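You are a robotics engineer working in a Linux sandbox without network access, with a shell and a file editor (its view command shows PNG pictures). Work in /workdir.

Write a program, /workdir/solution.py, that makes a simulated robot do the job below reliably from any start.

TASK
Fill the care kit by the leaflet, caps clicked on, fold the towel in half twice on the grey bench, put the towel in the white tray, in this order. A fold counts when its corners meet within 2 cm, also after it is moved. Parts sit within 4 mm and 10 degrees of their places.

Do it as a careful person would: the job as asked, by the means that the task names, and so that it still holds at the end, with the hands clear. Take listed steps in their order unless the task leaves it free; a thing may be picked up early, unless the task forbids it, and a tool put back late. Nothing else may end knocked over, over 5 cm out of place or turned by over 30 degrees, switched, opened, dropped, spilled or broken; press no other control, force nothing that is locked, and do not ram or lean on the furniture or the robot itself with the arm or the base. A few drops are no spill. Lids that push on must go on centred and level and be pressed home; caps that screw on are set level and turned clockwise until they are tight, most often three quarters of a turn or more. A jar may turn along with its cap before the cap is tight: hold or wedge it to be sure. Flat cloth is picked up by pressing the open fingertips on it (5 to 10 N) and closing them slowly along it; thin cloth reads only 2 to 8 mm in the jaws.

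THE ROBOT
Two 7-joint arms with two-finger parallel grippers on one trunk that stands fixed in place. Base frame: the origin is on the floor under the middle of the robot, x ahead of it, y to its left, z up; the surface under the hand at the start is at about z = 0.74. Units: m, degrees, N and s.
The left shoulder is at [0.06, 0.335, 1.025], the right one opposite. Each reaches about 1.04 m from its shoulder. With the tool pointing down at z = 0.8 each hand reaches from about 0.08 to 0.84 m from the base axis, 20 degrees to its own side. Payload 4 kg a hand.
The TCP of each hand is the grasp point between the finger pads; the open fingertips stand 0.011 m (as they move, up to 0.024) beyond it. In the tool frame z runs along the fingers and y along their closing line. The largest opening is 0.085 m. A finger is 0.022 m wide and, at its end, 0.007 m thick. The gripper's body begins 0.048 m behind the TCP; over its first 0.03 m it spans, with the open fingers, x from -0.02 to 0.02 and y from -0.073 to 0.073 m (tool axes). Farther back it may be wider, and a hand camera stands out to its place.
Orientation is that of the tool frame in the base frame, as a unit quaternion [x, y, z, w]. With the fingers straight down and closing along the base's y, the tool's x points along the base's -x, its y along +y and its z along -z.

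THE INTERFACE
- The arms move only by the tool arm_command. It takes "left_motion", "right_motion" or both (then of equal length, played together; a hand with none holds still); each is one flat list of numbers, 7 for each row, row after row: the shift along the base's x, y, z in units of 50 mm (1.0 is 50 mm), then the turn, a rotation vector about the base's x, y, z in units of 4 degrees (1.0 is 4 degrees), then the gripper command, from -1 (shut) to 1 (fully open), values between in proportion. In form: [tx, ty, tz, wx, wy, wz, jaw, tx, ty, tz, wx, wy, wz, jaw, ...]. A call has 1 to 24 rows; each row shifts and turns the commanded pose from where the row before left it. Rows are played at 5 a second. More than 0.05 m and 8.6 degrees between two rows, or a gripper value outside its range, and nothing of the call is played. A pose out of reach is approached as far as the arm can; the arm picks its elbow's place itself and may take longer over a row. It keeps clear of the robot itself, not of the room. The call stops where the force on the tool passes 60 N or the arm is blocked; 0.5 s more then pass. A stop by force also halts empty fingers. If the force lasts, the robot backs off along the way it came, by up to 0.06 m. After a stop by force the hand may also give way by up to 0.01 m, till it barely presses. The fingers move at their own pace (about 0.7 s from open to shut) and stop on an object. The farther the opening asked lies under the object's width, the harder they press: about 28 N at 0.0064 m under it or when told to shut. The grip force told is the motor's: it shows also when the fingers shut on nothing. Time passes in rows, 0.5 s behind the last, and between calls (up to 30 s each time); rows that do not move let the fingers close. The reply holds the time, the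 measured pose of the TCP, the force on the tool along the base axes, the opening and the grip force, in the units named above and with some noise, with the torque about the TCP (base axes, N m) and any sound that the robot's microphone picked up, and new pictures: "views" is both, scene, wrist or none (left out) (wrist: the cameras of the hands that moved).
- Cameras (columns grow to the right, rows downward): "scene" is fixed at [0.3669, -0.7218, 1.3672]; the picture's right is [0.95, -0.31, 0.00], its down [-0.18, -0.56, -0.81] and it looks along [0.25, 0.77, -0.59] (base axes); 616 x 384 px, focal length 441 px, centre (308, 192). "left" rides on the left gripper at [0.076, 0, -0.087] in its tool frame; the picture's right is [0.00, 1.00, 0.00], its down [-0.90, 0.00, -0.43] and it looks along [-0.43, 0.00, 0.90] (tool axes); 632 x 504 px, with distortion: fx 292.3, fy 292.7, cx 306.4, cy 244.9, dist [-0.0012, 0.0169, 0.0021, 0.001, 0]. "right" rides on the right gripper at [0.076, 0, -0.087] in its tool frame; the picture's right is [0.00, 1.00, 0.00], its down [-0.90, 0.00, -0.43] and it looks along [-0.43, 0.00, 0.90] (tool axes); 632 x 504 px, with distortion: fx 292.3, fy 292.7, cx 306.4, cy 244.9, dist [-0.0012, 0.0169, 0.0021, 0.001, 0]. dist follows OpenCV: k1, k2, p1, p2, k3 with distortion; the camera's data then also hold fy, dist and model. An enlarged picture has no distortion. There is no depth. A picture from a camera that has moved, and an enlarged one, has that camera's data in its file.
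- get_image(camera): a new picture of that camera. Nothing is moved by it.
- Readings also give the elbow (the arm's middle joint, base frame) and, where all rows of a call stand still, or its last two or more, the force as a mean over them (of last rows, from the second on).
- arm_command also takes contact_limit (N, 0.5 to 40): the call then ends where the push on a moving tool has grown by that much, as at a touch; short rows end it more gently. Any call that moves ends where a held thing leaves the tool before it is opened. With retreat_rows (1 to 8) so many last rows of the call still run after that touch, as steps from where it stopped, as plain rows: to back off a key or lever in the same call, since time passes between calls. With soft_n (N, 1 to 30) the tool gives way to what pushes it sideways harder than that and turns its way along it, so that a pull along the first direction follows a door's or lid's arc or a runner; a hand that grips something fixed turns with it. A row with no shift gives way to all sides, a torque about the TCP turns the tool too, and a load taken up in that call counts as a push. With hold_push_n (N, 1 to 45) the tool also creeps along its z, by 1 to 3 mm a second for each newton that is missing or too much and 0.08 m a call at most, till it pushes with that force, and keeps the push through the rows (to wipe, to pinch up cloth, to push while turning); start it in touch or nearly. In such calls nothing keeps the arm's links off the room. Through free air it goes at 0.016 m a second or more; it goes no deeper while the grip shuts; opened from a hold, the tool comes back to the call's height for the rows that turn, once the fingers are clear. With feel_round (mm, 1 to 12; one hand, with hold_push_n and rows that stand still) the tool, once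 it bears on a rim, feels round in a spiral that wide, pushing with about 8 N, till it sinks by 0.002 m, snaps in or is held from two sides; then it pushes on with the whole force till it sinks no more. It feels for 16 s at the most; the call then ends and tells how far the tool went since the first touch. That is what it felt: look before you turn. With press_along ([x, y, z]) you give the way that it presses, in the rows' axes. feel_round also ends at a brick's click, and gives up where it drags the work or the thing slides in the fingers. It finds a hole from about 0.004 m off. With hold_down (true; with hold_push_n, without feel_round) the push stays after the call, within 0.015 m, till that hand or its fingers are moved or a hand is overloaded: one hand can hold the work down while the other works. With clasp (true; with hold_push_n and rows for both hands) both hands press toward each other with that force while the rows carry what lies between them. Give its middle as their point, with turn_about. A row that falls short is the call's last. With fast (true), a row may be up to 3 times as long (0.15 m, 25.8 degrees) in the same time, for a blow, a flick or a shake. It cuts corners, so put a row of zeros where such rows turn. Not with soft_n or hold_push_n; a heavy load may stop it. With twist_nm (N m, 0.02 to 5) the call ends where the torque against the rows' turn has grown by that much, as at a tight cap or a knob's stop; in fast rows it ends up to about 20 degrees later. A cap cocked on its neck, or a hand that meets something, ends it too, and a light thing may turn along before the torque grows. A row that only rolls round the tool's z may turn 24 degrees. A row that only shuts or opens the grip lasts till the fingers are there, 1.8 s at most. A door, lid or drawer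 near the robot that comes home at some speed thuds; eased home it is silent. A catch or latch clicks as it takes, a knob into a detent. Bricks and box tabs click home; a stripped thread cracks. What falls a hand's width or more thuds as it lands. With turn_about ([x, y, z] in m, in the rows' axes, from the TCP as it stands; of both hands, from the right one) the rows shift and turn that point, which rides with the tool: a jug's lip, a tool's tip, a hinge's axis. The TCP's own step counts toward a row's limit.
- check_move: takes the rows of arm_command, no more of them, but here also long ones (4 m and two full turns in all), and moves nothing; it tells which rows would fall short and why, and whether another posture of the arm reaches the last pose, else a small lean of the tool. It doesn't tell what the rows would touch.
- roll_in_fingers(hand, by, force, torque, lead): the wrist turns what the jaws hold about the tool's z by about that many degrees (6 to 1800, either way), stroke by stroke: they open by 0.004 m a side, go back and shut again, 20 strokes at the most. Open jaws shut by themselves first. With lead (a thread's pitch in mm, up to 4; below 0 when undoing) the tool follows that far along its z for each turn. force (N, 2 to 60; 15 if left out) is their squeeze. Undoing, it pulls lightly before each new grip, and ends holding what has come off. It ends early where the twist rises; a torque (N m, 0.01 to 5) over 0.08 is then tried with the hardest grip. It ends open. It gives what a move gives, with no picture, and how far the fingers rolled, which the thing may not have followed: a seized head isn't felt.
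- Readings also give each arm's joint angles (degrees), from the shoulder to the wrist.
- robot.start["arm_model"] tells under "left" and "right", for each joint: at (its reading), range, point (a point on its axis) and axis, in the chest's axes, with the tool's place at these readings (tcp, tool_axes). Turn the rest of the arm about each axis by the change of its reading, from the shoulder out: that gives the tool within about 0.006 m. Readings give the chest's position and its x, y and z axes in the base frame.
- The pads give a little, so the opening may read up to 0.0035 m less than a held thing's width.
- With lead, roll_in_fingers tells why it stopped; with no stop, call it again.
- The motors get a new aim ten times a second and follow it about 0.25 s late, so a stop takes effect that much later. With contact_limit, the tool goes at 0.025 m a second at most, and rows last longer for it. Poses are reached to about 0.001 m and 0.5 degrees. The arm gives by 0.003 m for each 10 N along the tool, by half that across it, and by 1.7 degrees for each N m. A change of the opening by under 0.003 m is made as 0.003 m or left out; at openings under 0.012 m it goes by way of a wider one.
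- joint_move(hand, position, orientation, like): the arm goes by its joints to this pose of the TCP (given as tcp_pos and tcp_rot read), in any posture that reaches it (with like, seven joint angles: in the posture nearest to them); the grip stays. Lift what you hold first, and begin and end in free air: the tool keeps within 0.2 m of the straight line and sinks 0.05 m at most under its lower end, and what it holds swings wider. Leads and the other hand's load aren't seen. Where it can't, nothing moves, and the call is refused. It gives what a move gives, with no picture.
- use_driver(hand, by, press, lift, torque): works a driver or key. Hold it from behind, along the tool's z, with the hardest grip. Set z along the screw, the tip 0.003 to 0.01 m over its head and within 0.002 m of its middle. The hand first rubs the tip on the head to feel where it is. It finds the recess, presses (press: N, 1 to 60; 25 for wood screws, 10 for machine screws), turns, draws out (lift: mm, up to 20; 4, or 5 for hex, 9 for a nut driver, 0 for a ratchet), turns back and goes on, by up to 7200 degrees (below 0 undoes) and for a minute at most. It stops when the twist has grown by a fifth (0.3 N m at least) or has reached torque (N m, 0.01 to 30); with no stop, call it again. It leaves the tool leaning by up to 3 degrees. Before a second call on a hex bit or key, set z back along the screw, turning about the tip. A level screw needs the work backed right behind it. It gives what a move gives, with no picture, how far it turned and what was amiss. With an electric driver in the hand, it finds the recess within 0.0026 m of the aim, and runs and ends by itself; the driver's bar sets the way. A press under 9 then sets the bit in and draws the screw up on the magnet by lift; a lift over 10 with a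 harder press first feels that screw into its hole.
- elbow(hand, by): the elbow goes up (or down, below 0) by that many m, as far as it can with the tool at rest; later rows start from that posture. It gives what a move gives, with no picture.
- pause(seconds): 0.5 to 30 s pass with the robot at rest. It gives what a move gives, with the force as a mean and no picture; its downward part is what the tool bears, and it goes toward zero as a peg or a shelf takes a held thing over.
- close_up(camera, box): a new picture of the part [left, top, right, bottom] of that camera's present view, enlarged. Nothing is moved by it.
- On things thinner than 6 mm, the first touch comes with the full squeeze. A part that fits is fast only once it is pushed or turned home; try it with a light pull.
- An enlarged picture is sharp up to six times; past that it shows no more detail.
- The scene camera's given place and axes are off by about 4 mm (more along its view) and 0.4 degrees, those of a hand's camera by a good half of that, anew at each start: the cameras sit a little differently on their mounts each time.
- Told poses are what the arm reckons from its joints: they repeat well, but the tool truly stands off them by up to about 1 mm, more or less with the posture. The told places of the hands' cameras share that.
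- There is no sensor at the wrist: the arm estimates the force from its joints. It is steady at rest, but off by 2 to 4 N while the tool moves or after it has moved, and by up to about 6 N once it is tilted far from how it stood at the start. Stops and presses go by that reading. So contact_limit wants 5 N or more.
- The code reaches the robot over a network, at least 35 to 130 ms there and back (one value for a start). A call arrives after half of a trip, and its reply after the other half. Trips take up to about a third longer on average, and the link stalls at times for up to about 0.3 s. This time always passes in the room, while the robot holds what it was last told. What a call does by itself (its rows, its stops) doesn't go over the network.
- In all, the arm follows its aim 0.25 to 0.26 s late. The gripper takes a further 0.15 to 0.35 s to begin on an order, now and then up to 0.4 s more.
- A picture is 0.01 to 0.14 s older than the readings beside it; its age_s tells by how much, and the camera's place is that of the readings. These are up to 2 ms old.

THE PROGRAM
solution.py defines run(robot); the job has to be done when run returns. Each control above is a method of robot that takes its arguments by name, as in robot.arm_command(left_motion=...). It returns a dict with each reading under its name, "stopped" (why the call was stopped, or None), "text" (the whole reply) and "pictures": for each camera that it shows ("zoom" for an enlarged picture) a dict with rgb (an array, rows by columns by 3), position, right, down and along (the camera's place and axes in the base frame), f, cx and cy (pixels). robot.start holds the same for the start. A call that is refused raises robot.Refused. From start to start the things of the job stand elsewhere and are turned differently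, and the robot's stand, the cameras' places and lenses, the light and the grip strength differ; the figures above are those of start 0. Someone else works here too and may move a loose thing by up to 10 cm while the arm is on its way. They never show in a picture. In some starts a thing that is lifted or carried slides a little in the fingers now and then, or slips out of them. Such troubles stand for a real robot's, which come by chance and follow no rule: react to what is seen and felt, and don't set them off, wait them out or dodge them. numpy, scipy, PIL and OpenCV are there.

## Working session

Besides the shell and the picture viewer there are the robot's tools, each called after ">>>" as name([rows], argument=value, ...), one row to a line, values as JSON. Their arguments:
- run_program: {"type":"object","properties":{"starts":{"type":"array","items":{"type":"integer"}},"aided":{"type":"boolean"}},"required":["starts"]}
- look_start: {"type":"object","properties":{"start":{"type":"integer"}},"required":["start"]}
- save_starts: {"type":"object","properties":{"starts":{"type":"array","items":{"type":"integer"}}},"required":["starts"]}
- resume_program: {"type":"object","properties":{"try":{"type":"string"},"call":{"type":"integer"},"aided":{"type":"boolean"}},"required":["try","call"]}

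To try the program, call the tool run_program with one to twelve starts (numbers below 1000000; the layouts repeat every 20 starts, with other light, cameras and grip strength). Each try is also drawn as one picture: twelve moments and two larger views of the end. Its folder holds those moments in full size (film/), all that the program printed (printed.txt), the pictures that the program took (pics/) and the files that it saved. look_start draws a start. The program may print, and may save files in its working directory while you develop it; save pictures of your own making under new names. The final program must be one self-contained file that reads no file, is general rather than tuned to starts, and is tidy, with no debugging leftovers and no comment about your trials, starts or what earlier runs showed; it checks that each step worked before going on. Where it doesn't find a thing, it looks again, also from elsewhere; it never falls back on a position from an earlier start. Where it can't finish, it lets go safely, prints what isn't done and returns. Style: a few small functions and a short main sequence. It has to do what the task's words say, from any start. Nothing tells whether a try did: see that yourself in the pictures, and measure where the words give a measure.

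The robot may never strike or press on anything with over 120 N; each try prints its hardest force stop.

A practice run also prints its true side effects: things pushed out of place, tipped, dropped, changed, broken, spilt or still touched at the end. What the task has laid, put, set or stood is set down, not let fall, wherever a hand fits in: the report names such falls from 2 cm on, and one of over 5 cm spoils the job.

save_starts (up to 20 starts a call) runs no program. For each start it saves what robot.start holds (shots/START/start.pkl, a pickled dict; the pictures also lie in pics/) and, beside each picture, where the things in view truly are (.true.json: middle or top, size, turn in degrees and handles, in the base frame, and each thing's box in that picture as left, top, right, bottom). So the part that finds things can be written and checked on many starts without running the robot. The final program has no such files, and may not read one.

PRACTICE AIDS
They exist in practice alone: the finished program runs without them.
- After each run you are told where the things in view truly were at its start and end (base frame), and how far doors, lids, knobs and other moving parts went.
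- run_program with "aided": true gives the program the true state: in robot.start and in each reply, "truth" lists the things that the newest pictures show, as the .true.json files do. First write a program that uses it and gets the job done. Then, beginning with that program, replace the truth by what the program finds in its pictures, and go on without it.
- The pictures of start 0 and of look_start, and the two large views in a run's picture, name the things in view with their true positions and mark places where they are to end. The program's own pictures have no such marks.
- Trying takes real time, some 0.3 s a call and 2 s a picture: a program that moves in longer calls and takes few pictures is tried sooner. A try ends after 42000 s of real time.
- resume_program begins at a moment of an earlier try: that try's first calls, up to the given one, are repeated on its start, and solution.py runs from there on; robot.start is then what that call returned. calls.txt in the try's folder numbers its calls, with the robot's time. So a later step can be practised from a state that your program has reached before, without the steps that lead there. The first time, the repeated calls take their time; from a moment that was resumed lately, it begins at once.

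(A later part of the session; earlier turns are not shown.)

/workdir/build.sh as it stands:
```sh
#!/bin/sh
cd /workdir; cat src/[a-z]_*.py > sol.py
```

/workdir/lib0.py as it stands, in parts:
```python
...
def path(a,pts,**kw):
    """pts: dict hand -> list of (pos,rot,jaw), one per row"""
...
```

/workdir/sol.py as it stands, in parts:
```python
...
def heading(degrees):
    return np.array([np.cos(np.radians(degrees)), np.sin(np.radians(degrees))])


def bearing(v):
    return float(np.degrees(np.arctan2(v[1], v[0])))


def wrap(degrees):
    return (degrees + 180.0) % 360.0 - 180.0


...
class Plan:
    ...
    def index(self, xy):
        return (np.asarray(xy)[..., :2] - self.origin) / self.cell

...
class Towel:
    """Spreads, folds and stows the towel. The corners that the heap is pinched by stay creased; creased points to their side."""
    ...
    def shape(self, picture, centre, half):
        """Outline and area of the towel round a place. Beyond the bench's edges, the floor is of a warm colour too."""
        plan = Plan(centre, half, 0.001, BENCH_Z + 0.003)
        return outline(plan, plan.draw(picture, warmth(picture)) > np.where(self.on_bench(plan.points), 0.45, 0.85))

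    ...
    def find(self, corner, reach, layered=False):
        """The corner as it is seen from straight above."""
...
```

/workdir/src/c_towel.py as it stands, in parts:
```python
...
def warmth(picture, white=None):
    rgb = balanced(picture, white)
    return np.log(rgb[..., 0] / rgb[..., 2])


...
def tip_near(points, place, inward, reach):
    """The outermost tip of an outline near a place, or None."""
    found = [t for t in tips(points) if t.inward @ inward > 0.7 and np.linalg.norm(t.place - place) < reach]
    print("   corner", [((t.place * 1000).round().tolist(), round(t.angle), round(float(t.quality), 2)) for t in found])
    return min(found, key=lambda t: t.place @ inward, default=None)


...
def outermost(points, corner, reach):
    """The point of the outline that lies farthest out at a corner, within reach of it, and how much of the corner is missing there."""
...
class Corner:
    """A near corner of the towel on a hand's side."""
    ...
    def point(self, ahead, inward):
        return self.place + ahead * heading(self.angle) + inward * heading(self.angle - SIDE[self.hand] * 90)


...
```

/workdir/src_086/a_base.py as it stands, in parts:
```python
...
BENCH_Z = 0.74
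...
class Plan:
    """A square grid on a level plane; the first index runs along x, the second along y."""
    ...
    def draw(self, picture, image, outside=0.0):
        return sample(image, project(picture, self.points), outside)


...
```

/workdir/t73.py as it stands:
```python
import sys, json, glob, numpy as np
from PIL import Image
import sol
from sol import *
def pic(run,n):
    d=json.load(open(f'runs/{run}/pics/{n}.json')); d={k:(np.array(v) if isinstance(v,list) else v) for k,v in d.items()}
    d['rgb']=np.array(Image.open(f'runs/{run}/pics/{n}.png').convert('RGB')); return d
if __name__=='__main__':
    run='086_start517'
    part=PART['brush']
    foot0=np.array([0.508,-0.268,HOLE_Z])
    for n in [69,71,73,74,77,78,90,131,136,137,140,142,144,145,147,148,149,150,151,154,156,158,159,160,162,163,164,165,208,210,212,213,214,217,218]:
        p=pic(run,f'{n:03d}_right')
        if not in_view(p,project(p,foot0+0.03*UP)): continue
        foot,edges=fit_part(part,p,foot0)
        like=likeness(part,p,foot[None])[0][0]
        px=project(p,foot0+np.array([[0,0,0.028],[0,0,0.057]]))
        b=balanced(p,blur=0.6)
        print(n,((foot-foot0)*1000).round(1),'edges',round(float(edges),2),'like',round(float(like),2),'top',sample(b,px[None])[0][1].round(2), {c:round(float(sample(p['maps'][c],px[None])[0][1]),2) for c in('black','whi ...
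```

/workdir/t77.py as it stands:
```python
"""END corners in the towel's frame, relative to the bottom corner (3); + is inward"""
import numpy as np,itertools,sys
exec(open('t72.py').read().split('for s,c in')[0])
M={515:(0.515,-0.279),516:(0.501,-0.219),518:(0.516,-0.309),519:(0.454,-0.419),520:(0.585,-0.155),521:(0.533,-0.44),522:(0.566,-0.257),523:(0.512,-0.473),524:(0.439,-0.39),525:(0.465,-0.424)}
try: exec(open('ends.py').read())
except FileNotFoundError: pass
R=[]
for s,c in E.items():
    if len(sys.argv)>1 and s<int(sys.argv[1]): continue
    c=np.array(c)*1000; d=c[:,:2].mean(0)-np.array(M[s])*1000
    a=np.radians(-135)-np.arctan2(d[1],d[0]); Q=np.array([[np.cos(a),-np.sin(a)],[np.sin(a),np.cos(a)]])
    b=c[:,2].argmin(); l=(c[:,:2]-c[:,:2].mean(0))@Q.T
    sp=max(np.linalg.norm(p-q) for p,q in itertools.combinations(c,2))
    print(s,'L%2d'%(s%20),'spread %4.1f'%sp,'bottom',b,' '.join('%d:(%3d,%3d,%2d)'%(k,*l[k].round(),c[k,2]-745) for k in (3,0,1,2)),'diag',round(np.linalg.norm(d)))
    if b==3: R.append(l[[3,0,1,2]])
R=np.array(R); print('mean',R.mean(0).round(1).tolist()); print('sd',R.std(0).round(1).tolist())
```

View /workdir/viz/a.png

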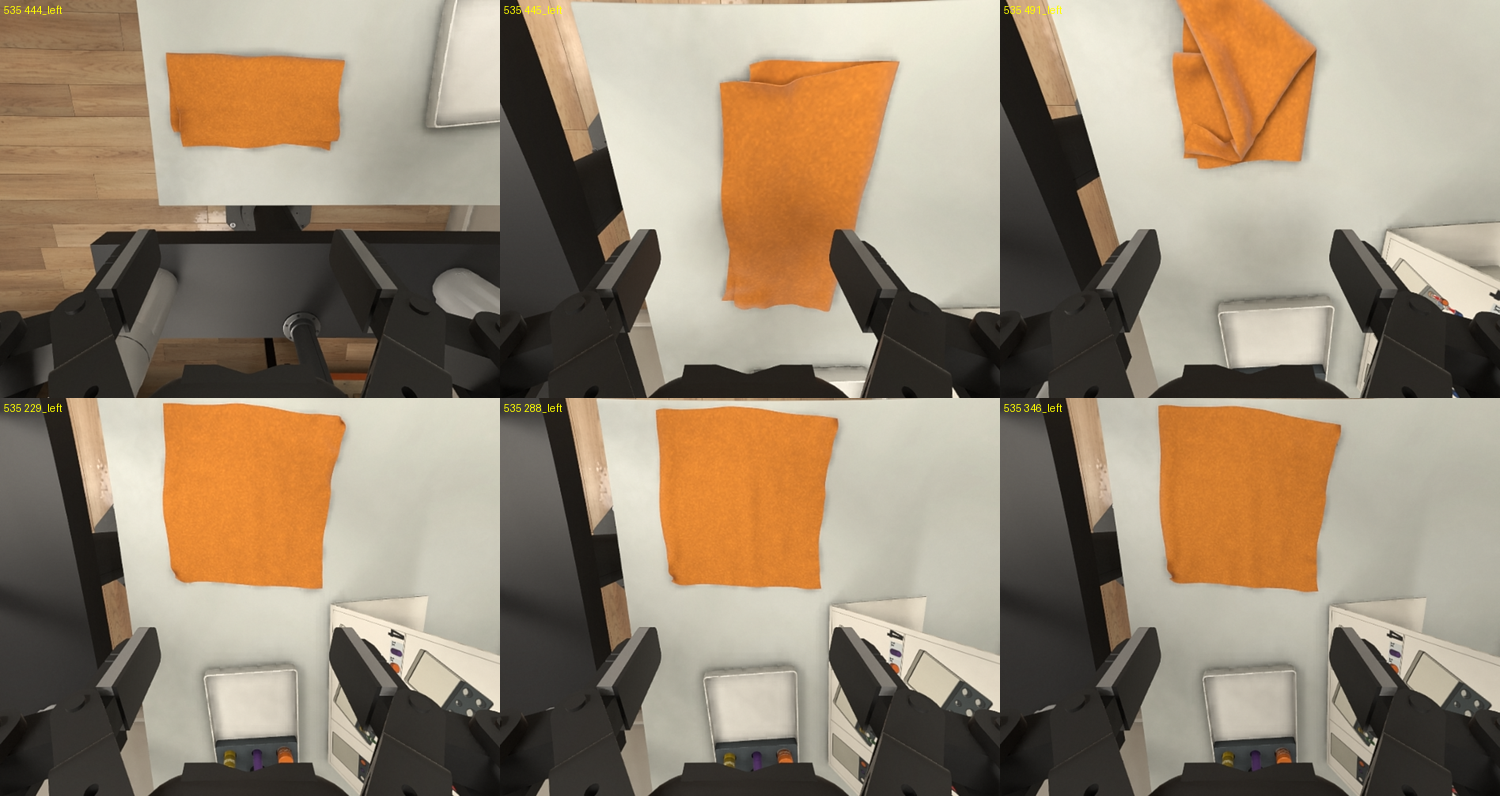

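```bash
cd /workdir; ./build.sh; cat > t80.py <<'EOF'
"""list the left pictures of the folding stage with the camera's height and lean"""
from t73 import *
import dev, os
sol.print=lambda *a:None
def cams(run):
    out=[]
    for f in sorted(glob.glob(f'runs/{run}/pics/*_left.json')):
        d=json.load(open(f)); out.append((os.path.basename(f)[:-5],np.array(d['position']),np.array(d['along'])))
    return out
if __name__=='__main__':
    for n,p,a in cams(sys.argv[1])[-int(sys.argv[2]):]: print(n,p.round(3),a.round(2))
EOF
python3 t80.py 087_start535 22; python3 t80.py 087_start534 14
```

```text
349_left [0.464 0.274 0.956] [-0.34  0.03 -0.94]
363_left [0.483 0.121 1.189] [-0.29  0.   -0.96]
364_left [ 0.37  -0.018  0.978] [ 0.   -0.44 -0.9 ]
379_left [0.349 0.236 0.979] [ 0.   -0.44 -0.9 ]
386_left [0.331 0.326 0.979] [ 0.   -0.44 -0.9 ]
401_left [0.483 0.117 1.19 ] [ 0.   -0.28 -0.96]
402_left [0.36  0.038 0.978] [ 0.   -0.43 -0.9 ]
417_left [0.364 0.294 0.978] [ 0.01 -0.43 -0.9 ]
424_left [0.353 0.323 0.979] [ 0.01 -0.43 -0.9 ]
435_left [0.527 0.385 0.852] [-0.28 -0.92 -0.26]
436_left [0.503 0.347 0.855] [-0.41 -0.8  -0.45]
444_left [0.406 0.141 1.191] [-0.28 -0.   -0.96]
445_left [0.389 0.255 0.98 ] [-0.   -0.43 -0.9 ]
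452_left [0.388 0.325 0.979] [-0.   -0.43 -0.9 ]
453_left [0.388 0.095 0.978] [-0.   -0.43 -0.9 ]
466_left [0.387 0.329 0.979] [-0.   -0.43 -0.9 ]
467_left [0.388 0.098 0.979] [-0.   -0.43 -0.9 ]
479_left [0.388 0.333 0.979] [-0.   -0.43 -0.9 ]
480_left [0.388 0.102 0.979] [-0.   -0.43 -0.9 ]
491_left [0.443 0.165 1.039] [ 0.   -0.43 -0.9 ]
504_left [0.379 0.236 1.04 ] [ 0.    0.43 -0.9 ]
511_left [0.38  0.236 1.04 ] [ 0.    0.43 -0.9 ]
187_left [0.389 0.272 0.978] [-0.   -0.43 -0.9 ]
194_left [0.386 0.374 0.979] [ 0.   -0.43 -0.9 ]
210_left [0.508 0.17  1.191] [ 0.   -0.28 -0.96]
211_left [0.422 0.063 0.979] [-0.   -0.42 -0.91]
227_left [0.397 0.312 0.98 ] [ 0.   -0.43 -0.9 ]
234_left [0.386 0.365 0.979] [ 0.   -0.43 -0.9 ]
246_left [0.553 0.443 0.851] [-0.28 -0.92 -0.26]
247_left [0.514 0.426 0.854] [-0.37 -0.81 -0.45]
255_left [0.433 0.189 1.189] [-0.29  0.   -0.96]
256_left [0.411 0.342 0.978] [-0.   -0.43 -0.9 ]
264_left [0.406 0.374 0.979] [ 0.   -0.43 -0.9 ]
265_left [0.406 0.144 0.978] [-0.   -0.43 -0.9 ]
276_left [0.465 0.192 1.039] [ 0.   -0.43 -0.9 ]
290_left [0.397 0.284 1.039] [ 0.    0.43 -0.9 ]
```

```bash
cd /workdir; cat > t81.py <<'EOF'
"""check_folded and fold-1 pictures of many tries: plan views and measures"""
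from t80 import *
import cv2,pickle
rows=[]
for d in [d for r in sys.argv[1:] for d in sorted(glob.glob(f'runs/{r}_start*'))]:
    run=d[5:]; lay=int(run[-3:])%20
    T=Towel(None); T.front=dev.BENCH[lay][0]-0.396; T.left=dev.BENCH[lay][1]+0.6425
    C=cams(run)
    for k,(n,p,a) in enumerate(C):
        if abs(p[2]-1.04)<0.004 and a[1]<-0.3 and abs(C[k-1][1][2]-0.979)<0.004:
            P=pic(run,n); pts,area=T.shape(P,p[:2],0.17)
            plan=Plan(p[:2],0.15,0.001,BENCH_Z+0.003)
            rows.append(dict(kind=2,run=run,n=n,pts=pts,area=area,plan=plan,im=plan.draw(P,P['rgb'].astype(np.float32)),warm=plan.draw(P,warmth(P))))
        if abs(p[2]-1.19)<0.01 and k>1 and C[k-1][1][2]<0.88 and C[k-2][1][2]<0.88 :
            P=pic(run,n); c=np.array([T.front+0.15,T.left-0.17]); pts,area=T.shape(P,c,0.35)
            c=pts.mean(0); plan=Plan(c,0.19,0.001,BENCH_Z+0.003)
            rows.append(dict(kind=1,run=run,n=n,pts=pts,area=area,plan=plan,im=plan.draw(P,P['rgb'].astype(np.float32)),warm=plan.draw(P,warmth(P))))
pickle.dump(rows,open('folds.pkl','wb'))
for kind in (1,2):
  for r in rows:
    if r['kind']!=kind: continue
    sides=np.sort(cv2.minAreaRect((r['pts']*1000).astype(np.float32))[1])
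    print(kind,r['run'][-3:],r['n'][:3],sides.round(),round(r['area']*1e6/sides.prod(),3),end=' | ' )
  print()
EOF
time python3 t81.py 081 086 087; cat t72.py | head -20; grep -n "class Plan" -A28 src/a_base.py
```

```text
1 382 251 [154. 308.] 0.915 | 1 383 250 [155. 301.] 0.918 | 1 384 239 [155. 311.] 0.918 | 1 385 267 [152. 311.] 0.916 | 1 386 248 [154. 318.] 0.925 | 1 387 255 [154. 314.] 0.913 | 1 388 245 [159. 305.] 0.931 | 1 389 254 [155. 302.] 0.918 | 1 390 256 [154. 303.] 0.922 | 1 391 252 [151. 304.] 0.926 | 1 392 252 [154. 311.] 0.907 | 1 393 258 [151. 302.] 0.932 | 1 515 258 [155. 301.] 0.919 | 1 516 251 [151. 303.] 0.915 | 1 518 250 [155. 303.] 0.92 | 1 519 363 [150. 304.] 0.917 | 1 520 276 [155. 295.] 0.897 | 1 521 247 [151. 303.] 0.923 | 1 522 257 [153. 302.] 0.918 | 1 523 252 [157. 303.] 0.919 | 1 524 281 [156. 305.] 0.921 | 1 525 255 [153. 307.] 0.924 | 1 526 324 [158. 305.] 0.927 | 1 527 235 [153. 309.] 0.922 | 1 528 252 [154. 309.] 0.922 | 1 529 255 [154. 306.] 0.924 | 1 530 238 [158. 305.] 0.92 | 1 531 280 [154. 305.] 0.919 | 1 532 257 [154. 311.] 0.916 | 1 533 253 [149. 303.] 0.919 | 1 534 255 [156. 300.] 0.921 | 1 535 444 [159. 316.] 0.926 | 1 536 271 [154. 300.] 0.93 | 1 537 318 [151. 305.] 0.931 | 
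2 382 270 [155. 162.] 0.878 | 2 383 269 [158. 160.] 0.87 | 2 384 260 [159. 159.] 0.901 | 2 385 286 [155. 161.] 0.907 | 2 386 269 [162. 164.] 0.911 | 2 387 274 [157. 161.] 0.902 | 2 388 264 [157. 162.] 0.908 | 2 389 273 [155. 160.] 0.882 | 2 390 277 [154. 160.] 0.906 | 2 391 273 [156. 158.] 0.892 | 2 392 271 [161. 164.] 0.885 | 2 393 278 [156. 156.] 0.892 | 2 515 279 [157. 164.] 0.877 | 2 516 270 [152. 156.] 0.902 | 2 518 271 [160. 161.] 0.881 | 2 519 383 [155. 160.] 0.881 | 2 520 296 [160. 163.] 0.872 | 2 521 267 [156. 163.] 0.878 | 2 522 276 [157. 166.] 0.875 | 2 523 272 [160. 165.] 0.871 | 2 524 300 [160. 166.] 0.868 | 2 525 275 [160. 162.] 0.889 | 2 526 344 [157. 167.] 0.887 | 2 527 255 [157. 160.] 0.906 | 2 528 272 [159. 165.] 0.891 | 2 529 275 [158. 162.] 0.872 | 2 530 259 [160. 162.] 0.889 | 2 531 300 [158. 164.] 0.873 | 2 532 277 [155. 160.] 0.924 | 2 533 287 [157. 158.] 0.886 | 2 534 276 [153. 165.] 0.876 | 2 535 491 [159. 180.] 0.866 | 2 536 290 [157. 162.] 0.886 | 2 537 338 [156. 162.] 0.905 | 
"""corner spread from END corner lists"""
import numpy as np,itertools
E={515:[[0.592, -0.218, 0.75], [0.586, -0.205, 0.755], [0.593, -0.211, 0.756], [0.571, -0.207, 0.745]],
516:[[0.398, -0.215, 0.746], [0.404, -0.216, 0.755], [0.408, -0.207, 0.751], [0.405, -0.221, 0.745]],
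518:[[0.44, -0.369, 0.747], [0.433, -0.367, 0.754], [0.428, -0.362, 0.753], [0.439, -0.369, 0.745]],
519:[[0.364, -0.465, 0.748], [0.365, -0.465, 0.749], [0.368, -0.461, 0.754], [0.372, -0.466, 0.745]],
520:[[0.524, -0.071, 0.747], [0.524, -0.079, 0.752], [0.532, -0.073, 0.75], [0.519, -0.077, 0.745]],
521:[[0.456, -0.511, 0.75], [0.456, -0.506, 0.757], [0.457, -0.499, 0.754], [0.468, -0.511, 0.745]],
522:[[0.495, -0.183, 0.748], [0.493, -0.191, 0.752], [0.497, -0.189, 0.753], [0.497, -0.186, 0.745]],
523:[[0.421, -0.522, 0.745], [0.444, -0.522, 0.755], [0.427, -0.52, 0.755], [0.426, -0.525, 0.745]],
524:[[0.346, -0.428, 0.748], [0.351, -0.434, 0.748], [0.348, -0.43, 0.749], [0.347, -0.431, 0.745]],
525:[[0.384, -0.483, 0.751], [0.397, -0.467, 0.752], [0.378, -0.469, 0.752], [0.388, -0.483, 0.745]]}
for s,c in E.items():
    c=np.array(c)*1000; print(s,round(max(np.linalg.norm(a-b) for a,b in itertools.combinations(c,2)),1), {(i,j):round(np.linalg.norm(c[i]-c[j])) for i,j in itertools.combinations(range(4),2)})
292:class Plan:
293-    """A square grid on a level plane; the first index runs along x, the second along y."""
294-
295-    def __init__(self, centre, half, cell, z):
296-        self.cell, self.z = cell, z
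297-        self.size = 2 * int(round(half / cell)) + 1
298-        self.origin = np.asarray(centre, float)[:2] - cell * (self.size // 2)
299-        self.points = at_height(self.place(np.moveaxis(np.indices((self.size, self.size)), 0, -1)), z)
300-
301-    def place(self, index):
302-        return self.origin + self.cell * np.asarray(index)
303-
304-    def index(self, xy):
305-        return (np.asarray(xy)[..., :2] - self.origin) / self.cell
306-
307-    def draw(self, picture, image, outside=0.0):
308-        return sample(image, project(picture, self.points), outside)
309-
310-
311-def remounted(picture, mount):
312-    """The picture with its camera shifted and turned in its own axes."""
313-    axes = np.array([picture["right"], picture["down"], picture["along"]])
314-    right, down, along = Rotation.from_rotvec(mount[3:]).as_matrix().T @ axes
315-    return dict(picture, position=picture["position"] + mount[:3] @ axes, right=right, down=down, along=along)
316-
317-
318-def in_view(picture, pixels):
319-    """Which pixels lie in the picture and clear of the fingers."""
320-    rows, columns = picture["rgb"].shape[:2]
real	0m4.804s
user	0m3.710s
sys	0m0.869s
```

```bash
cd /workdir; cat > t82.py <<'EOF'
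from t80 import *
import cv2,pickle
rows=[r for r in pickle.load(open('folds.pkl','rb')) if r['kind']==int(sys.argv[1])]
bad={383:27,385:36,515:25,523:25,525:21,535:99,537:21}
tiles=[]
for r in rows:
    im=np.clip(r['im'],0,255).astype(np.uint8)
    c=r['plan'].index(r['pts'].mean(0)).round().astype(int)
    hx,hy=(95,95) if r['kind']==2 else (92,170)
    im=np.pad(im,((100,100),(100,100),(0,0)))[c[0]+100-hx:c[0]+100+hx,c[1]+100-hy:c[1]+100+hy][::-1,::-1,::-1].copy()
    s=int(r['run'][-3:]); cv2.putText(im,f"{s} {bad.get(s,'')}",(20,40),0,0.55,(255,0,0),2); tiles.append(im)
n=9 if r['kind']==2 else 5
while len(tiles)%n: tiles.append(tiles[0]*0)
cv2.imwrite('viz/a.png',np.vstack([np.hstack(tiles[i:i+n]) for i in range(0,len(tiles),n)]))
EOF
python3 t82.py 2; cp viz/a.png viz/b.png; python3 t82.py 1
```

```text
(no output)
```

View /workdir/viz/b.png

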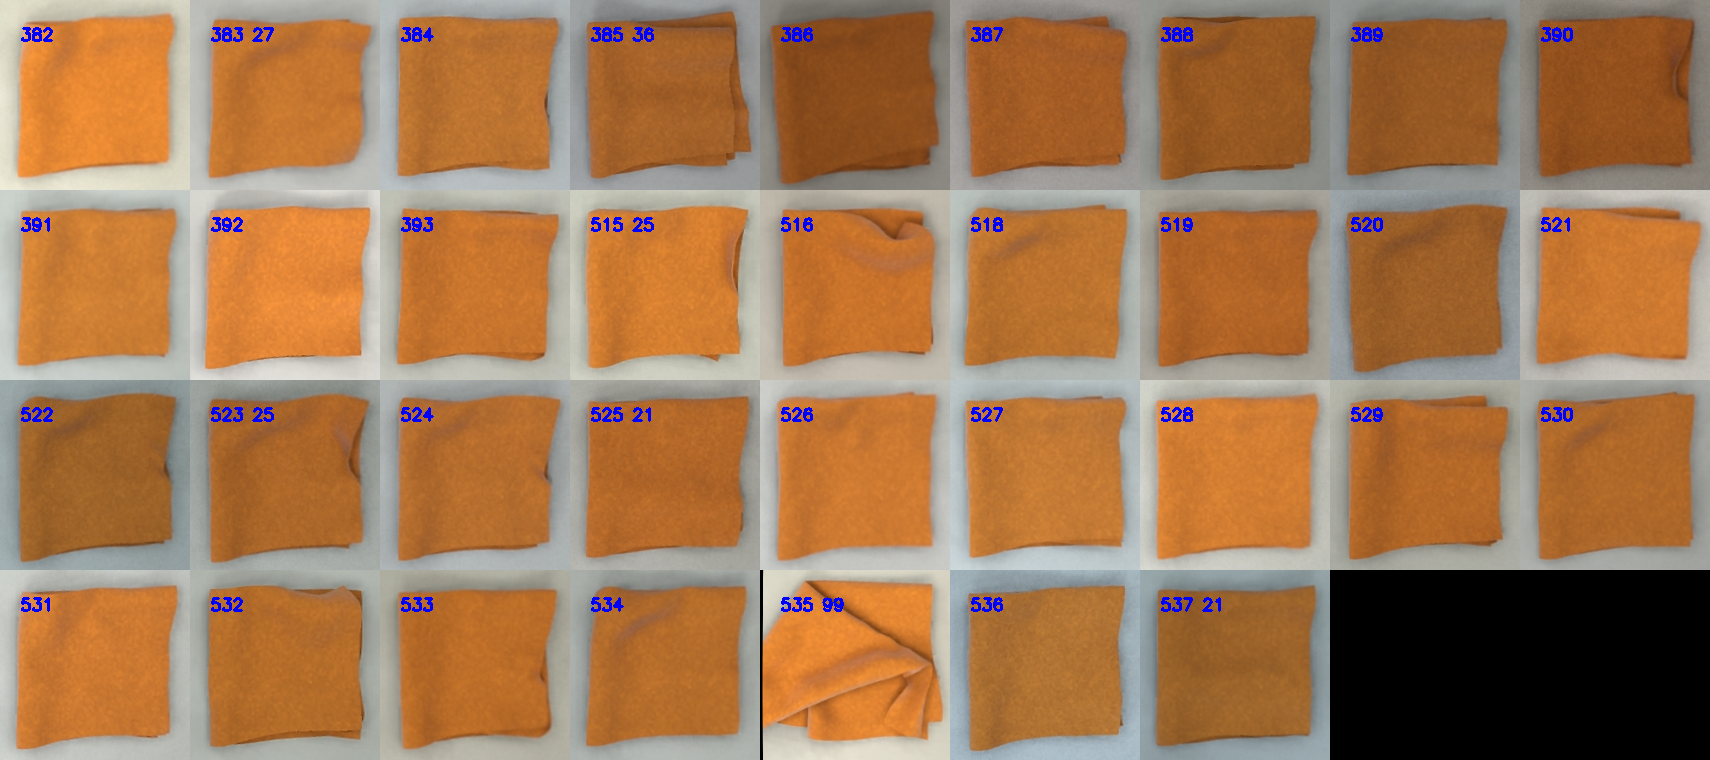

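View /workdir/viz/a.png

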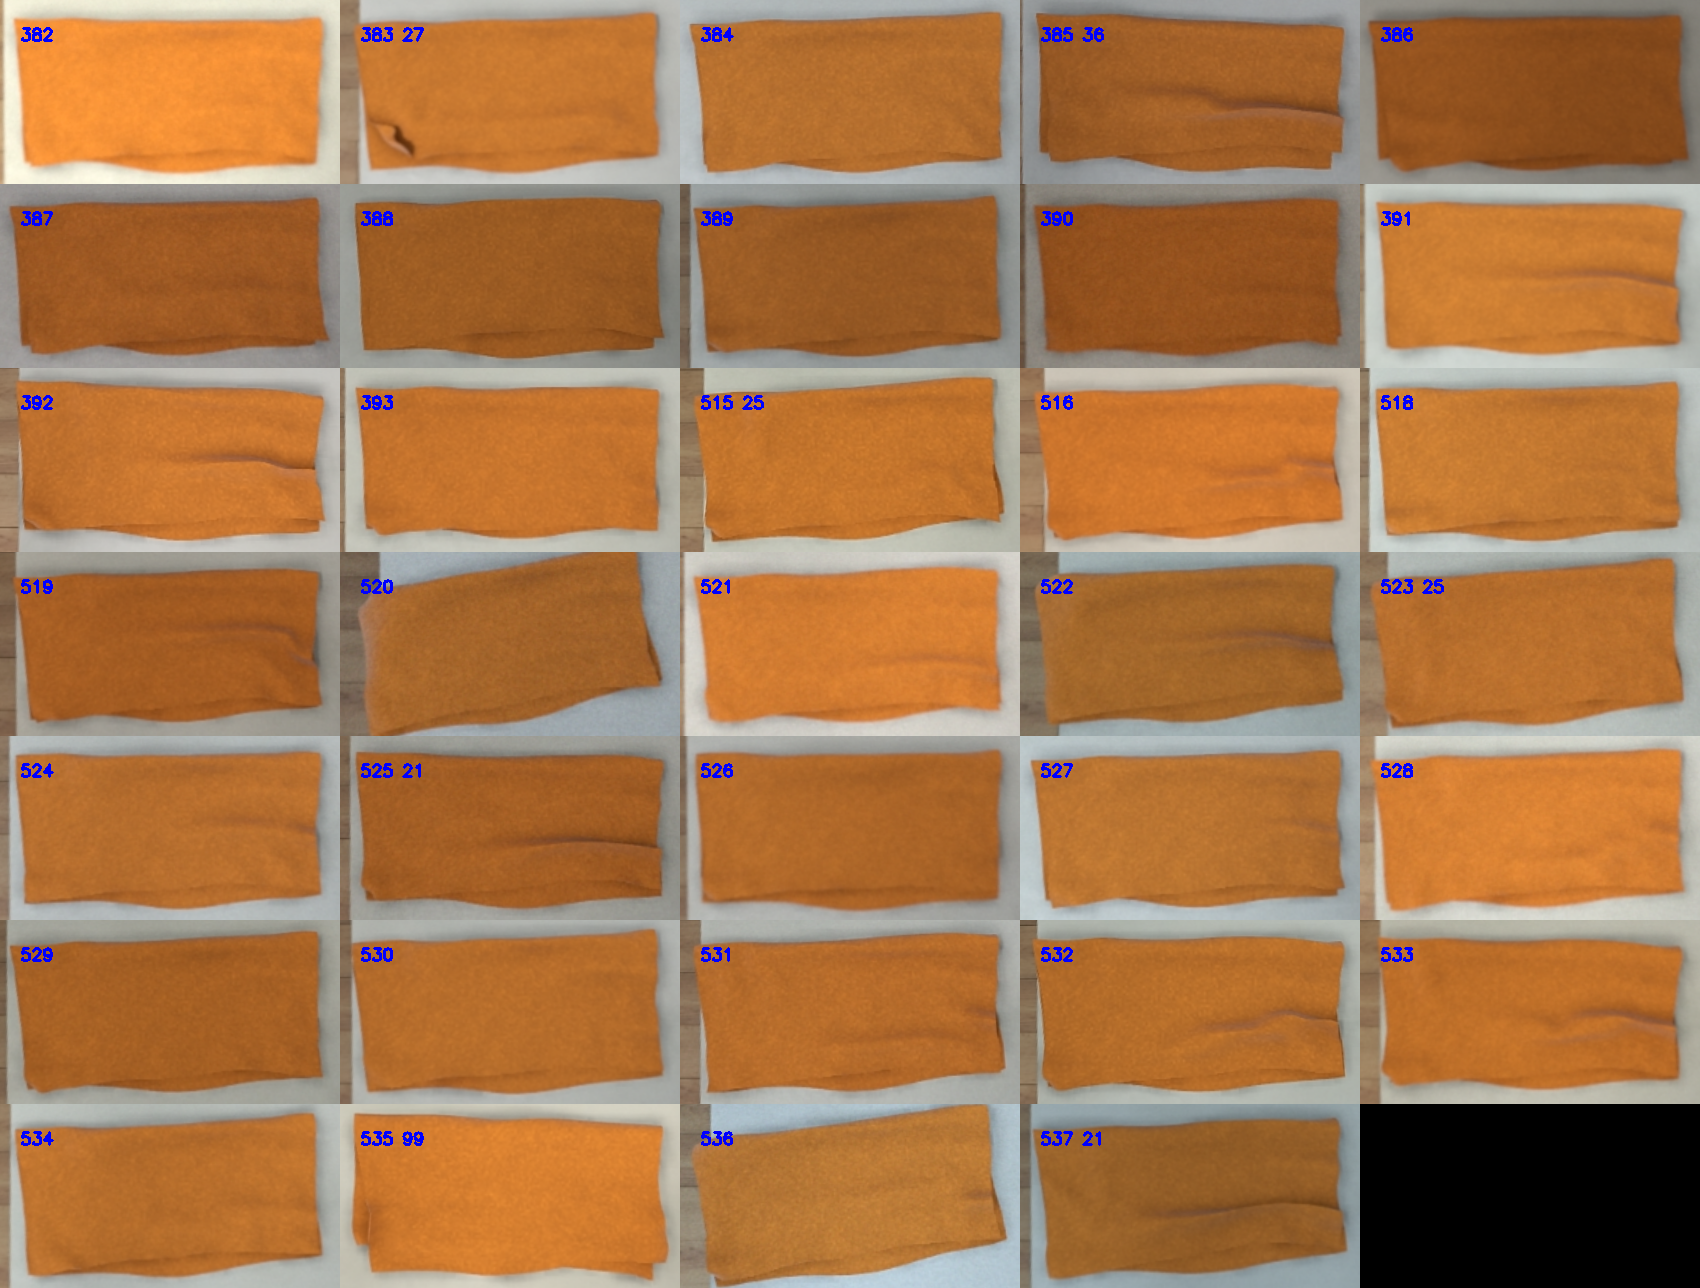

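```bash
cd /workdir; python3 t77.py; cat > t83.py <<'EOF'
"""the near left corner before the last grip, and after the first fold"""
from t80 import *
import cv2,pickle
bad={383:27,385:36,515:25,523:25,525:21,535:99,537:21}
tiles=[]
for r in pickle.load(open('folds.pkl','rb')):
    if r['kind']!=1: continue
    run=r['run']; s=int(run[-3:]); lay=s%20
    T=Towel(None); T.front=dev.BENCH[lay][0]-0.396; T.left=dev.BENCH[lay][1]+0.6425
    C=cams(run); k=[c[0] for c in C].index(r['n'])
    j=max(i for i in range(k) if abs(C[i][1][2]-1.19)<0.01)
    ims=[]
    for n,p,a in (C[j+1],C[j+2],C[k+1]):
        P=pic(run,n); c=p[:2]
        pts,area=T.shape(P,c,0.17)
        w=np.array([1,1]) if n==C[j+1][0] else np.array([1,-1])
        q=pts[(pts@w).argmin()]+0.012*w
        plan=Plan(q,0.028,0.0005,BENCH_Z+0.003)
        im=plan.draw(P,P['rgb'].astype(np.float32)); im=im*200/np.median(im[...,0])
        ims.append(np.clip(im,0,255).astype(np.uint8)[::-1,::-1,::-1])
    im=np.hstack([ims[1],ims[0],ims[2]]).copy(); cv2.putText(im,f"{s} {bad.get(s,'')}",(40,16),0,0.55,(255,0,0),2); im[:,-2:]=0; im[-2:]=0; tiles.append(im)
n=5
while len(tiles)%n: tiles.append(tiles[0]*0)
cv2.imwrite('viz/a.png',np.vstack([np.hstack(tiles[i:i+n]) for i in range(0,len(tiles),n)]))
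EOF
python3 t83.py
```

```text
515 L15 spread 24.9 bottom 3 3:( 15, -3, 0) 0:( -7,  8, 5) 1:(  0, -5,10) 2:( -8,  1,11) diag 98
516 L16 spread 15.5 bottom 3 3:(  5, -3, 0) 0:( -4, -4, 1) 1:(  1, -1,10) 2:( -3,  8, 6) diag 97
518 L18 spread 15.3 bottom 3 3:(  4, -2, 0) 0:(  5, -1, 2) 1:( -2, -1, 9) 2:( -8,  4, 8) diag 99
519 L19 spread 11.0 bottom 3 3:(  5,  0, 0) 0:( -3, -2, 3) 1:( -2, -1, 4) 2:(  0,  3, 9) diag 98
520 L 0 spread 14.5 bottom 3 3:(  3, -5, 0) 0:( -4, -1, 2) 1:(  4,  0, 7) 2:( -3,  7, 5) diag 100
521 L 1 spread 18.6 bottom 3 3:(  9, -4, 0) 0:( -3, -4, 5) 1:( -3,  1,12) 2:( -3,  8, 9) diag 99
522 L 2 spread  9.5 bottom 3 3:( -1,  2, 0) 0:( -4,  0, 3) 1:(  4, -3, 7) 2:(  2,  1, 8) diag 99
523 L 3 spread 25.1 bottom 0 3:( -3, -4, 0) 0:( -8, -2, 0) 1:( 14,  4,10) 2:( -3,  2,10) diag 96
524 L 4 spread  7.8 bottom 3 3:( -1, -1, 0) 0:( -3,  2, 3) 1:(  4, -2, 3) 2:(  0,  1, 4) diag 100
525 L 5 spread 20.6 bottom 3 3:(  3, -7, 0) 0:( -1, -8, 6) 1:(  8, 10, 7) 2:(-10,  5, 7) diag 94
526 L 6 spread 15.3 bottom 3 3:(  2, -2, 0) 0:(  4,  1, 2) 1:(  1,  0, 9) 2:( -7,  1,12) diag 99
527 L 7 spread 14.9 bottom 3 3:(  4,  2, 0) 0:(  6, -3, 5) 1:( -7,  0,10) 2:( -3,  1,11) diag 99
528 L 8 spread  7.8 bottom 3 3:(  3, -1, 0) 0:( -3, -1, 2) 1:( -2, -1, 4) 2:(  2,  3, 6) diag 100
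529 L 9 spread  9.0 bottom 3 3:(  4,  1, 0) 0:( -3, -2, 3) 1:( -1,  0, 7) 2:(  0,  1, 8) diag 98
530 L10 spread 15.4 bottom 3 3:(  2, -4, 0) 0:(  2, -2, 6) 1:(  2,  0, 9) 2:( -6,  6, 9) diag 100
531 L11 spread 16.8 bottom 3 3:( 10, -2, 0) 0:( -4,  1, 0) 1:( -2, -4, 0) 2:( -4,  5, 4) diag 100
532 L12 spread 15.8 bottom 3 3:(  1, -4, 0) 0:( -7, -2, 0) 1:(  3, -1,10) 2:(  4,  6, 7) diag 96
533 L13 spread 13.0 bottom 3 3:(  1, -1, 0) 0:( -4, -2, 4) 1:(  0, -1,13) 2:(  3,  3, 6) diag 96
534 L14 spread 18.5 bottom 3 3:(  9, -4, 0) 0:(  3,  3, 4) 1:( -5,  1, 6) 2:( -7,  0, 7) diag 99
536 L16 spread 13.2 bottom 3 3:(  3, -1, 0) 0:( -1,  5, 3) 1:(  3, -6,10) 2:( -4,  2, 9) diag 99
537 L17 spread 20.8 bottom 3 3:( -2,  3, 0) 0:(  2, -9, 6) 1:(  1,  0,19) 2:( -1,  6,19) diag 96
mean [[4.0, -1.8], [-1.4, -1.2], [0.3, -0.6], [-2.8, 3.6]]
sd [[4.0, 2.5], [3.8, 3.8], [3.4, 3.1], [3.8, 2.5]]
```

View /workdir/viz/a.png

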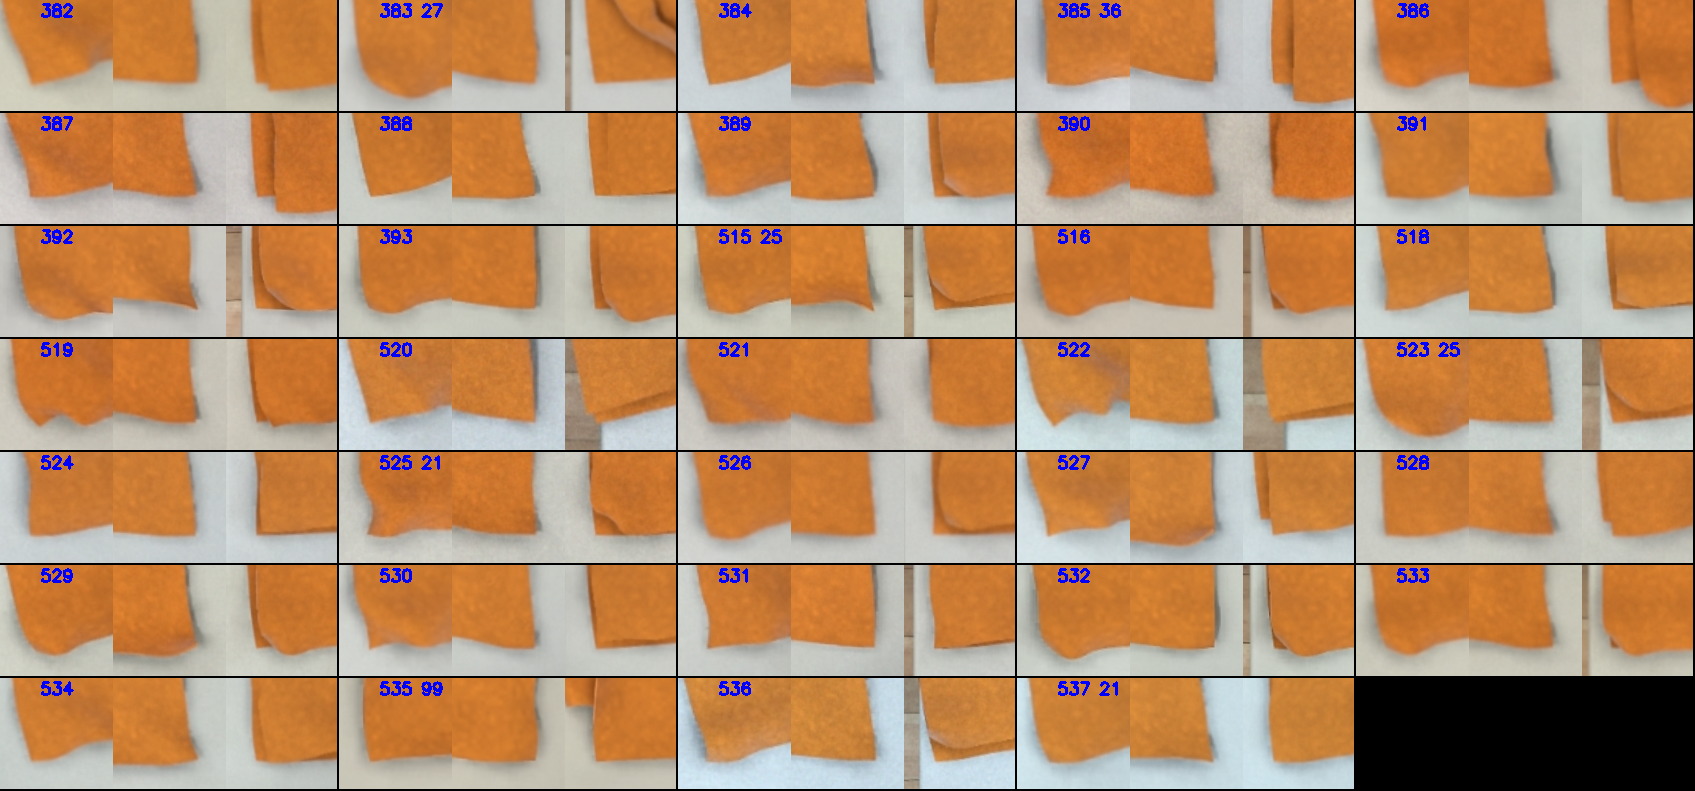

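```bash
cd /workdir; for v in 077 078 079 080 081 082 083 083b 084 085 086; do echo $v $(grep -h "^CREEP" src_$v/c_towel.py) $(ls runs/${v}_start*/snap_*FOLD1.pkl 2>/dev/null | wc -l); done; ls runs/085_start403 | head -70 | tr '\n' ' '; python3 - <<'EOF'
import pickle,glob
f=sorted(glob.glob('/workdir/runs/085_start403/snap_*find.pkl'))[0]
s=pickle.load(open(f,'rb')); print(s.keys(), s['wide'].keys())
EOF
```

```text
077 12
078 8
079 0
080 12
081 0
082 CREEP = (0.002, 0.01) 11
083 CREEP = (0.002, 0.008) 9
083b CREEP = (0.002, 0.008) 0
084 CREEP = (0.002, 0.008) 10
085 CREEP = (0.002, 0.008) 9
086 CREEP, CREEP_ASIDE = (0.002, 0.01), 0.0035 0
calls.txt film film.png joints.jsonl log.txt pics printed.txt snap_00_look.pkl snap_01_look.pkl snap_02_find.pkl snap_03_find.pkl snap_04_find.pkl snap_05_look.pkl snap_06_find.pkl snap_07_find.pkl snap_08_find.pkl snap_09_FOLD1.pkl snap_10_find.pkl snap_11_find.pkl snap_12_find.pkl snap_13_find.pkl snap_14_find.pkl snap_15_find.pkl snap_16_find.pkl snap_17_find.pkl snap_18_FOLD2.pkl snap_19_find.pkl snap_20_END.pkl solution.py dict_keys(['tag', 't', 'wide', 'zoom', 'corners', 'pose']) dict_keys(['left'])
```

```bash
cd /workdir; cat > t84.py <<'EOF'
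"""rounding of the near left corner before the last grip against the true offset after fold 1"""
from t80 import *
import pickle,itertools,re
R=[]
for d in [d for r in sys.argv[1:] for d in sorted(glob.glob(f'runs/{r}_start*'))]:
    fs=sorted(glob.glob(d+'/snap_*.pkl')); lay=int(d[-3:])%20
    k=[i for i,f in enumerate(fs) if 'FOLD1' in f]
    if not k: continue
    T=Towel(None); T.front=dev.BENCH[lay][0]-0.396; T.left=dev.BENCH[lay][1]+0.6425
    k=k[-1]; js=[i for i in range(k) if 'look' in fs[i]]
    if not js: continue
    j=js[-1]
    finds=[f for f in fs[j:k] if 'find' in f]
    if len(finds)<2: continue
    s=pickle.load(open(finds[1],'rb')); P=s['wide']['left']
    pts,area=T.shape(P,P['position'][:2],0.17)
    q=pts[(pts@np.array([1,-1])).argmin()]
    tip=tip_near(pts,q,heading(-45),0.03)
    if tip is None: continue
    cor=Corner('left',tip.place,wrap(bearing(tip.inward)+45))
    place,miss=outermost(pts,cor,0.03)
    c0=s['corners']; i=np.linalg.norm(c0[:,:2]-q,axis=1).argmin()
    ax=np.array([cor.point(1,0),cor.point(0,1)])-cor.place
    loc=(c0[i,:2]-tip.place)@ax.T
    c=pickle.load(open(fs[k],'rb'))['corners']
    o=min((m for m in range(4) if m!=i),key=lambda m:np.linalg.norm(c[m]-c[i]))
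    off=(c[i]-c[o])*[1,-1,1]
    e=[f for f in fs if 'END' in f]; sp=np.nan
    if e:
        ce=pickle.load(open(e[-1],'rb'))['corners']; sp=max(np.linalg.norm(a-b) for a,b in itertools.combinations(ce,2))
    R.append((miss*1000,tip.quality,*(loc*1000),*(off*1000),sp*1000,int(d[5:8]),int(d[-3:]),lay))
R=np.array(sorted(R))
np.set_printoptions(suppress=True,linewidth=200)
for r in R: print('miss %5.1f q %.2f true-in-tip (%3.0f,%3.0f) fold1 (%3.0f,%3.0f,%3.0f) end %3.0f run %03d %d L%d'%tuple(r))
EOF
python3 t84.py 077 078 080 082 083 084 085
```

```text
miss  -2.7 q 0.82 true-in-tip (  1,  1) fold1 (  2, -2,  0) end   9 run 080 379 L19
miss  -2.7 q 0.14 true-in-tip (  1, -3) fold1 (-12, -4, 18) end nan run 083 403 L3
miss  -2.2 q 0.73 true-in-tip (  3, -1) fold1 (  0,-11, -2) end  19 run 085 422 L2
miss  -1.3 q 0.87 true-in-tip (  2,  1) fold1 ( -9,  9, -2) end nan run 078 351 L11
miss  -1.2 q 0.80 true-in-tip ( -2, -1) fold1 ( -1,  6,  2) end  22 run 083 412 L12
miss  -1.1 q 0.88 true-in-tip (  1,  0) fold1 ( -4,  5, -1) end   9 run 083 411 L11
miss  -0.9 q 0.94 true-in-tip (  0, -2) fold1 (  3,  3,  3) end nan run 078 349 L9
miss  -0.9 q 0.66 true-in-tip (  3,  2) fold1 (  7, -1,  2) end  10 run 085 436 L16
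miss  -0.7 q 0.98 true-in-tip (  0,  0) fold1 (  1, -0,  2) end nan run 078 344 L4
miss  -0.7 q 0.83 true-in-tip ( -0,  2) fold1 ( -4, 10, -1) end nan run 078 345 L5
miss  -0.6 q 0.38 true-in-tip ( -1, -1) fold1 ( 12, 17,  2) end  26 run 085 434 L14
miss  -0.5 q 0.57 true-in-tip (  2,  2) fold1 (  1,  1,  2) end  14 run 084 429 L9
miss  -0.4 q 0.71 true-in-tip (  0, -1) fold1 ( -5,  3,  0) end   9 run 083 419 L19
miss  -0.3 q 0.92 true-in-tip (  3, -0) fold1 ( -5,  8,  0) end  14 run 082 394 L14
miss   0.0 q 0.92 true-in-tip (  2, -0) fold1 ( -3,  4,  1) end  10 run 085 431 L11
miss   0.5 q 0.74 true-in-tip (  1,  0) fold1 (  3, -7,  0) end  21 run 080 380 L0
miss   0.5 q 0.86 true-in-tip (  3, -3) fold1 (  0, -2,  2) end   9 run 077 332 L12
miss   0.6 q 0.94 true-in-tip (  1,  2) fold1 ( -7,  9, -1) end  12 run 077 334 L14
miss   0.8 q 0.93 true-in-tip (  0,  2) fold1 (  2, -0,  2) end nan run 078 354 L14
miss   0.9 q 0.62 true-in-tip (  3, -1) fold1 ( -4,  6,  0) end  10 run 077 340 L0
miss   1.1 q 0.83 true-in-tip (  1, -5) fold1 ( -3,  5,  1) end  12 run 077 342 L2
miss   1.5 q 0.95 true-in-tip (  0,  1) fold1 (-11,  9,  0) end nan run 078 347 L7
miss   1.6 q 0.97 true-in-tip (  1, -2) fold1 ( -3, -1,  1) end  15 run 080 381 L1
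miss   1.7 q 0.83 true-in-tip (  3,  1) fold1 (  0,  4,  2) end  16 run 082 385 L5
miss   1.8 q 0.85 true-in-tip (  3,  1) fold1 (  1, -3,  0) end  13 run 083 417 L17
miss   2.0 q 0.50 true-in-tip (  1, -2) fold1 ( -3,  4,  0) end  10 run 077 333 L13
miss   2.2 q 0.38 true-in-tip (  2, -2) fold1 (  6, -0,  2) end  16 run 077 339 L19
miss   2.4 q 0.62 true-in-tip (  4,  1) fold1 (  5, 11,  2) end  15 run 080 376 L16
miss   2.4 q 0.96 true-in-tip ( -1, -0) fold1 (  4, 11,  2) end   9 run 080 370 L10
miss   2.4 q 0.51 true-in-tip (  1, -2) fold1 ( 10, -1,  1) end  16 run 082 386 L6
miss   2.5 q 0.87 true-in-tip ( -1,  6) fold1 ( -3,  7,  0) end  11 run 083 415 L15
miss   2.6 q 0.33 true-in-tip ( -1, -1) fold1 (  5,  4,  2) end  16 run 084 433 L13
miss   2.9 q 0.44 true-in-tip (  5, -5) fold1 (  2,  4,  1) end  11 run 084 437 L17
miss   2.9 q 0.67 true-in-tip (  4,  1) fold1 (  8,  8,  2) end  11 run 082 396 L16
miss   3.0 q 0.98 true-in-tip (  1, -0) fold1 (  3, 10,  2) end  13 run 082 395 L15
miss   3.1 q 0.55 true-in-tip (  4, -5) fold1 ( -2,  6,  5) end  12 run 080 371 L11
miss   3.2 q 0.86 true-in-tip (  4,  1) fold1 ( 11,  6,  2) end nan run 078 355 L15
miss   3.3 q 0.96 true-in-tip (  3, -1) fold1 (  0, 13,  0) end  14 run 080 374 L14
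miss   3.4 q 0.55 true-in-tip (  1, -4) fold1 (  2,  9,  2) end  13 run 083 413 L13
miss   3.5 q 0.32 true-in-tip (  1, -2) fold1 (  8, -1,  1) end  10 run 085 430 L10
miss   3.5 q 0.53 true-in-tip (  3, -4) fold1 (  2,  3,  2) end  14 run 084 432 L12
miss   3.6 q 0.69 true-in-tip ( -0, -1) fold1 ( 10,  6,  2) end nan run 078 352 L12
miss   3.8 q 0.91 true-in-tip (  2,  5) fold1 (  1, 11, -1) end  19 run 083 409 L9
miss   4.0 q 0.95 true-in-tip (  2, -1) fold1 (-16,  4,  0) end  43 run 077 341 L1
miss   4.0 q 0.90 true-in-tip (  0,  0) fold1 ( -6,  9, -3) end  13 run 085 421 L1
miss   4.0 q 0.44 true-in-tip (  5, -4) fold1 (  5,  5,  2) end  13 run 080 377 L17
miss   4.4 q 0.55 true-in-tip (  0, -2) fold1 (  9, 11,  2) end  13 run 080 378 L18
miss   4.4 q 0.92 true-in-tip (  6, -4) fold1 (  7,  5,  1) end  13 run 077 337 L17
miss   4.4 q 0.39 true-in-tip (  3, -5) fold1 (  2,  4,  2) end  12 run 077 338 L18
miss   4.5 q 0.37 true-in-tip (  7, -7) fold1 (  4,  7,  1) end  11 run 080 373 L13
miss   4.7 q 0.71 true-in-tip (  2, -5) fold1 (  4, -3,  0) end  14 run 084 420 L0
miss   4.8 q 0.46 true-in-tip (  3, -8) fold1 (-10,  6, 12) end  25 run 077 336 L16
miss   4.9 q 0.55 true-in-tip (  4, -6) fold1 (  4, 14,  1) end  21 run 082 397 L17
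miss   5.2 q 0.31 true-in-tip (  5, -5) fold1 (  5, 13,  1) end  11 run 082 393 L13
miss   5.3 q 0.56 true-in-tip (  5, -6) fold1 (  5,  4,  1) end  14 run 080 372 L12
miss   5.7 q 0.12 true-in-tip ( 16,  6) fold1 (  8, 14, -2) end  18 run 083 423 L3
miss   6.2 q 0.77 true-in-tip (  1, -4) fold1 (-10, 12, -2) end  25 run 082 389 L9
miss   6.2 q 0.76 true-in-tip (  8, -3) fold1 (  7, 10,  2) end  22 run 082 392 L12
miss   7.3 q 0.61 true-in-tip (  6, -2) fold1 ( 22, 25, 25) end  40 run 085 463 L3
miss   7.3 q 0.56 true-in-tip (  8, -3) fold1 (  9,  2,  5) end  28 run 084 483 L3
miss   7.8 q 0.43 true-in-tip (  4, -1) fold1 ( 10, -0,  5) end  14 run 084 423 L3
miss   7.8 q 0.57 true-in-tip (  3,  3) fold1 ( 11,  7, 11) end  22 run 077 343 L3
miss   7.9 q 0.48 true-in-tip (  8, -7) fold1 ( 43, 52, 11) end  61 run 084 503 L3
miss   8.1 q 0.33 true-in-tip ( -1,  1) fold1 ( 35, 31, 17) end  42 run 085 503 L3
miss   8.2 q 0.04 true-in-tip ( -6,  8) fold1 (  7,  6,  2) end  14 run 085 403 L3
miss   8.2 q 0.31 true-in-tip ( -5, 13) fold1 (  4, 10,  3) end  18 run 077 335 L15
miss   8.3 q 0.42 true-in-tip (  3, -3) fold1 (  3, 15,  2) end  12 run 080 375 L15
miss   8.8 q 0.54 true-in-tip ( -1, -1) fold1 ( 10,  2,  1) end  29 run 084 443 L3
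miss   8.9 q 0.47 true-in-tip (  1, -2) fold1 ( 48, 37, 17) end  88 run 084 403 L3
miss   9.9 q 0.43 true-in-tip ( -1, -1) fold1 ( 26, 29, 16) end  38 run 082 383 L3
miss   9.9 q 0.40 true-in-tip (  9, -8) fold1 ( 50, 39, 15) end  50 run 082 343 L3
```

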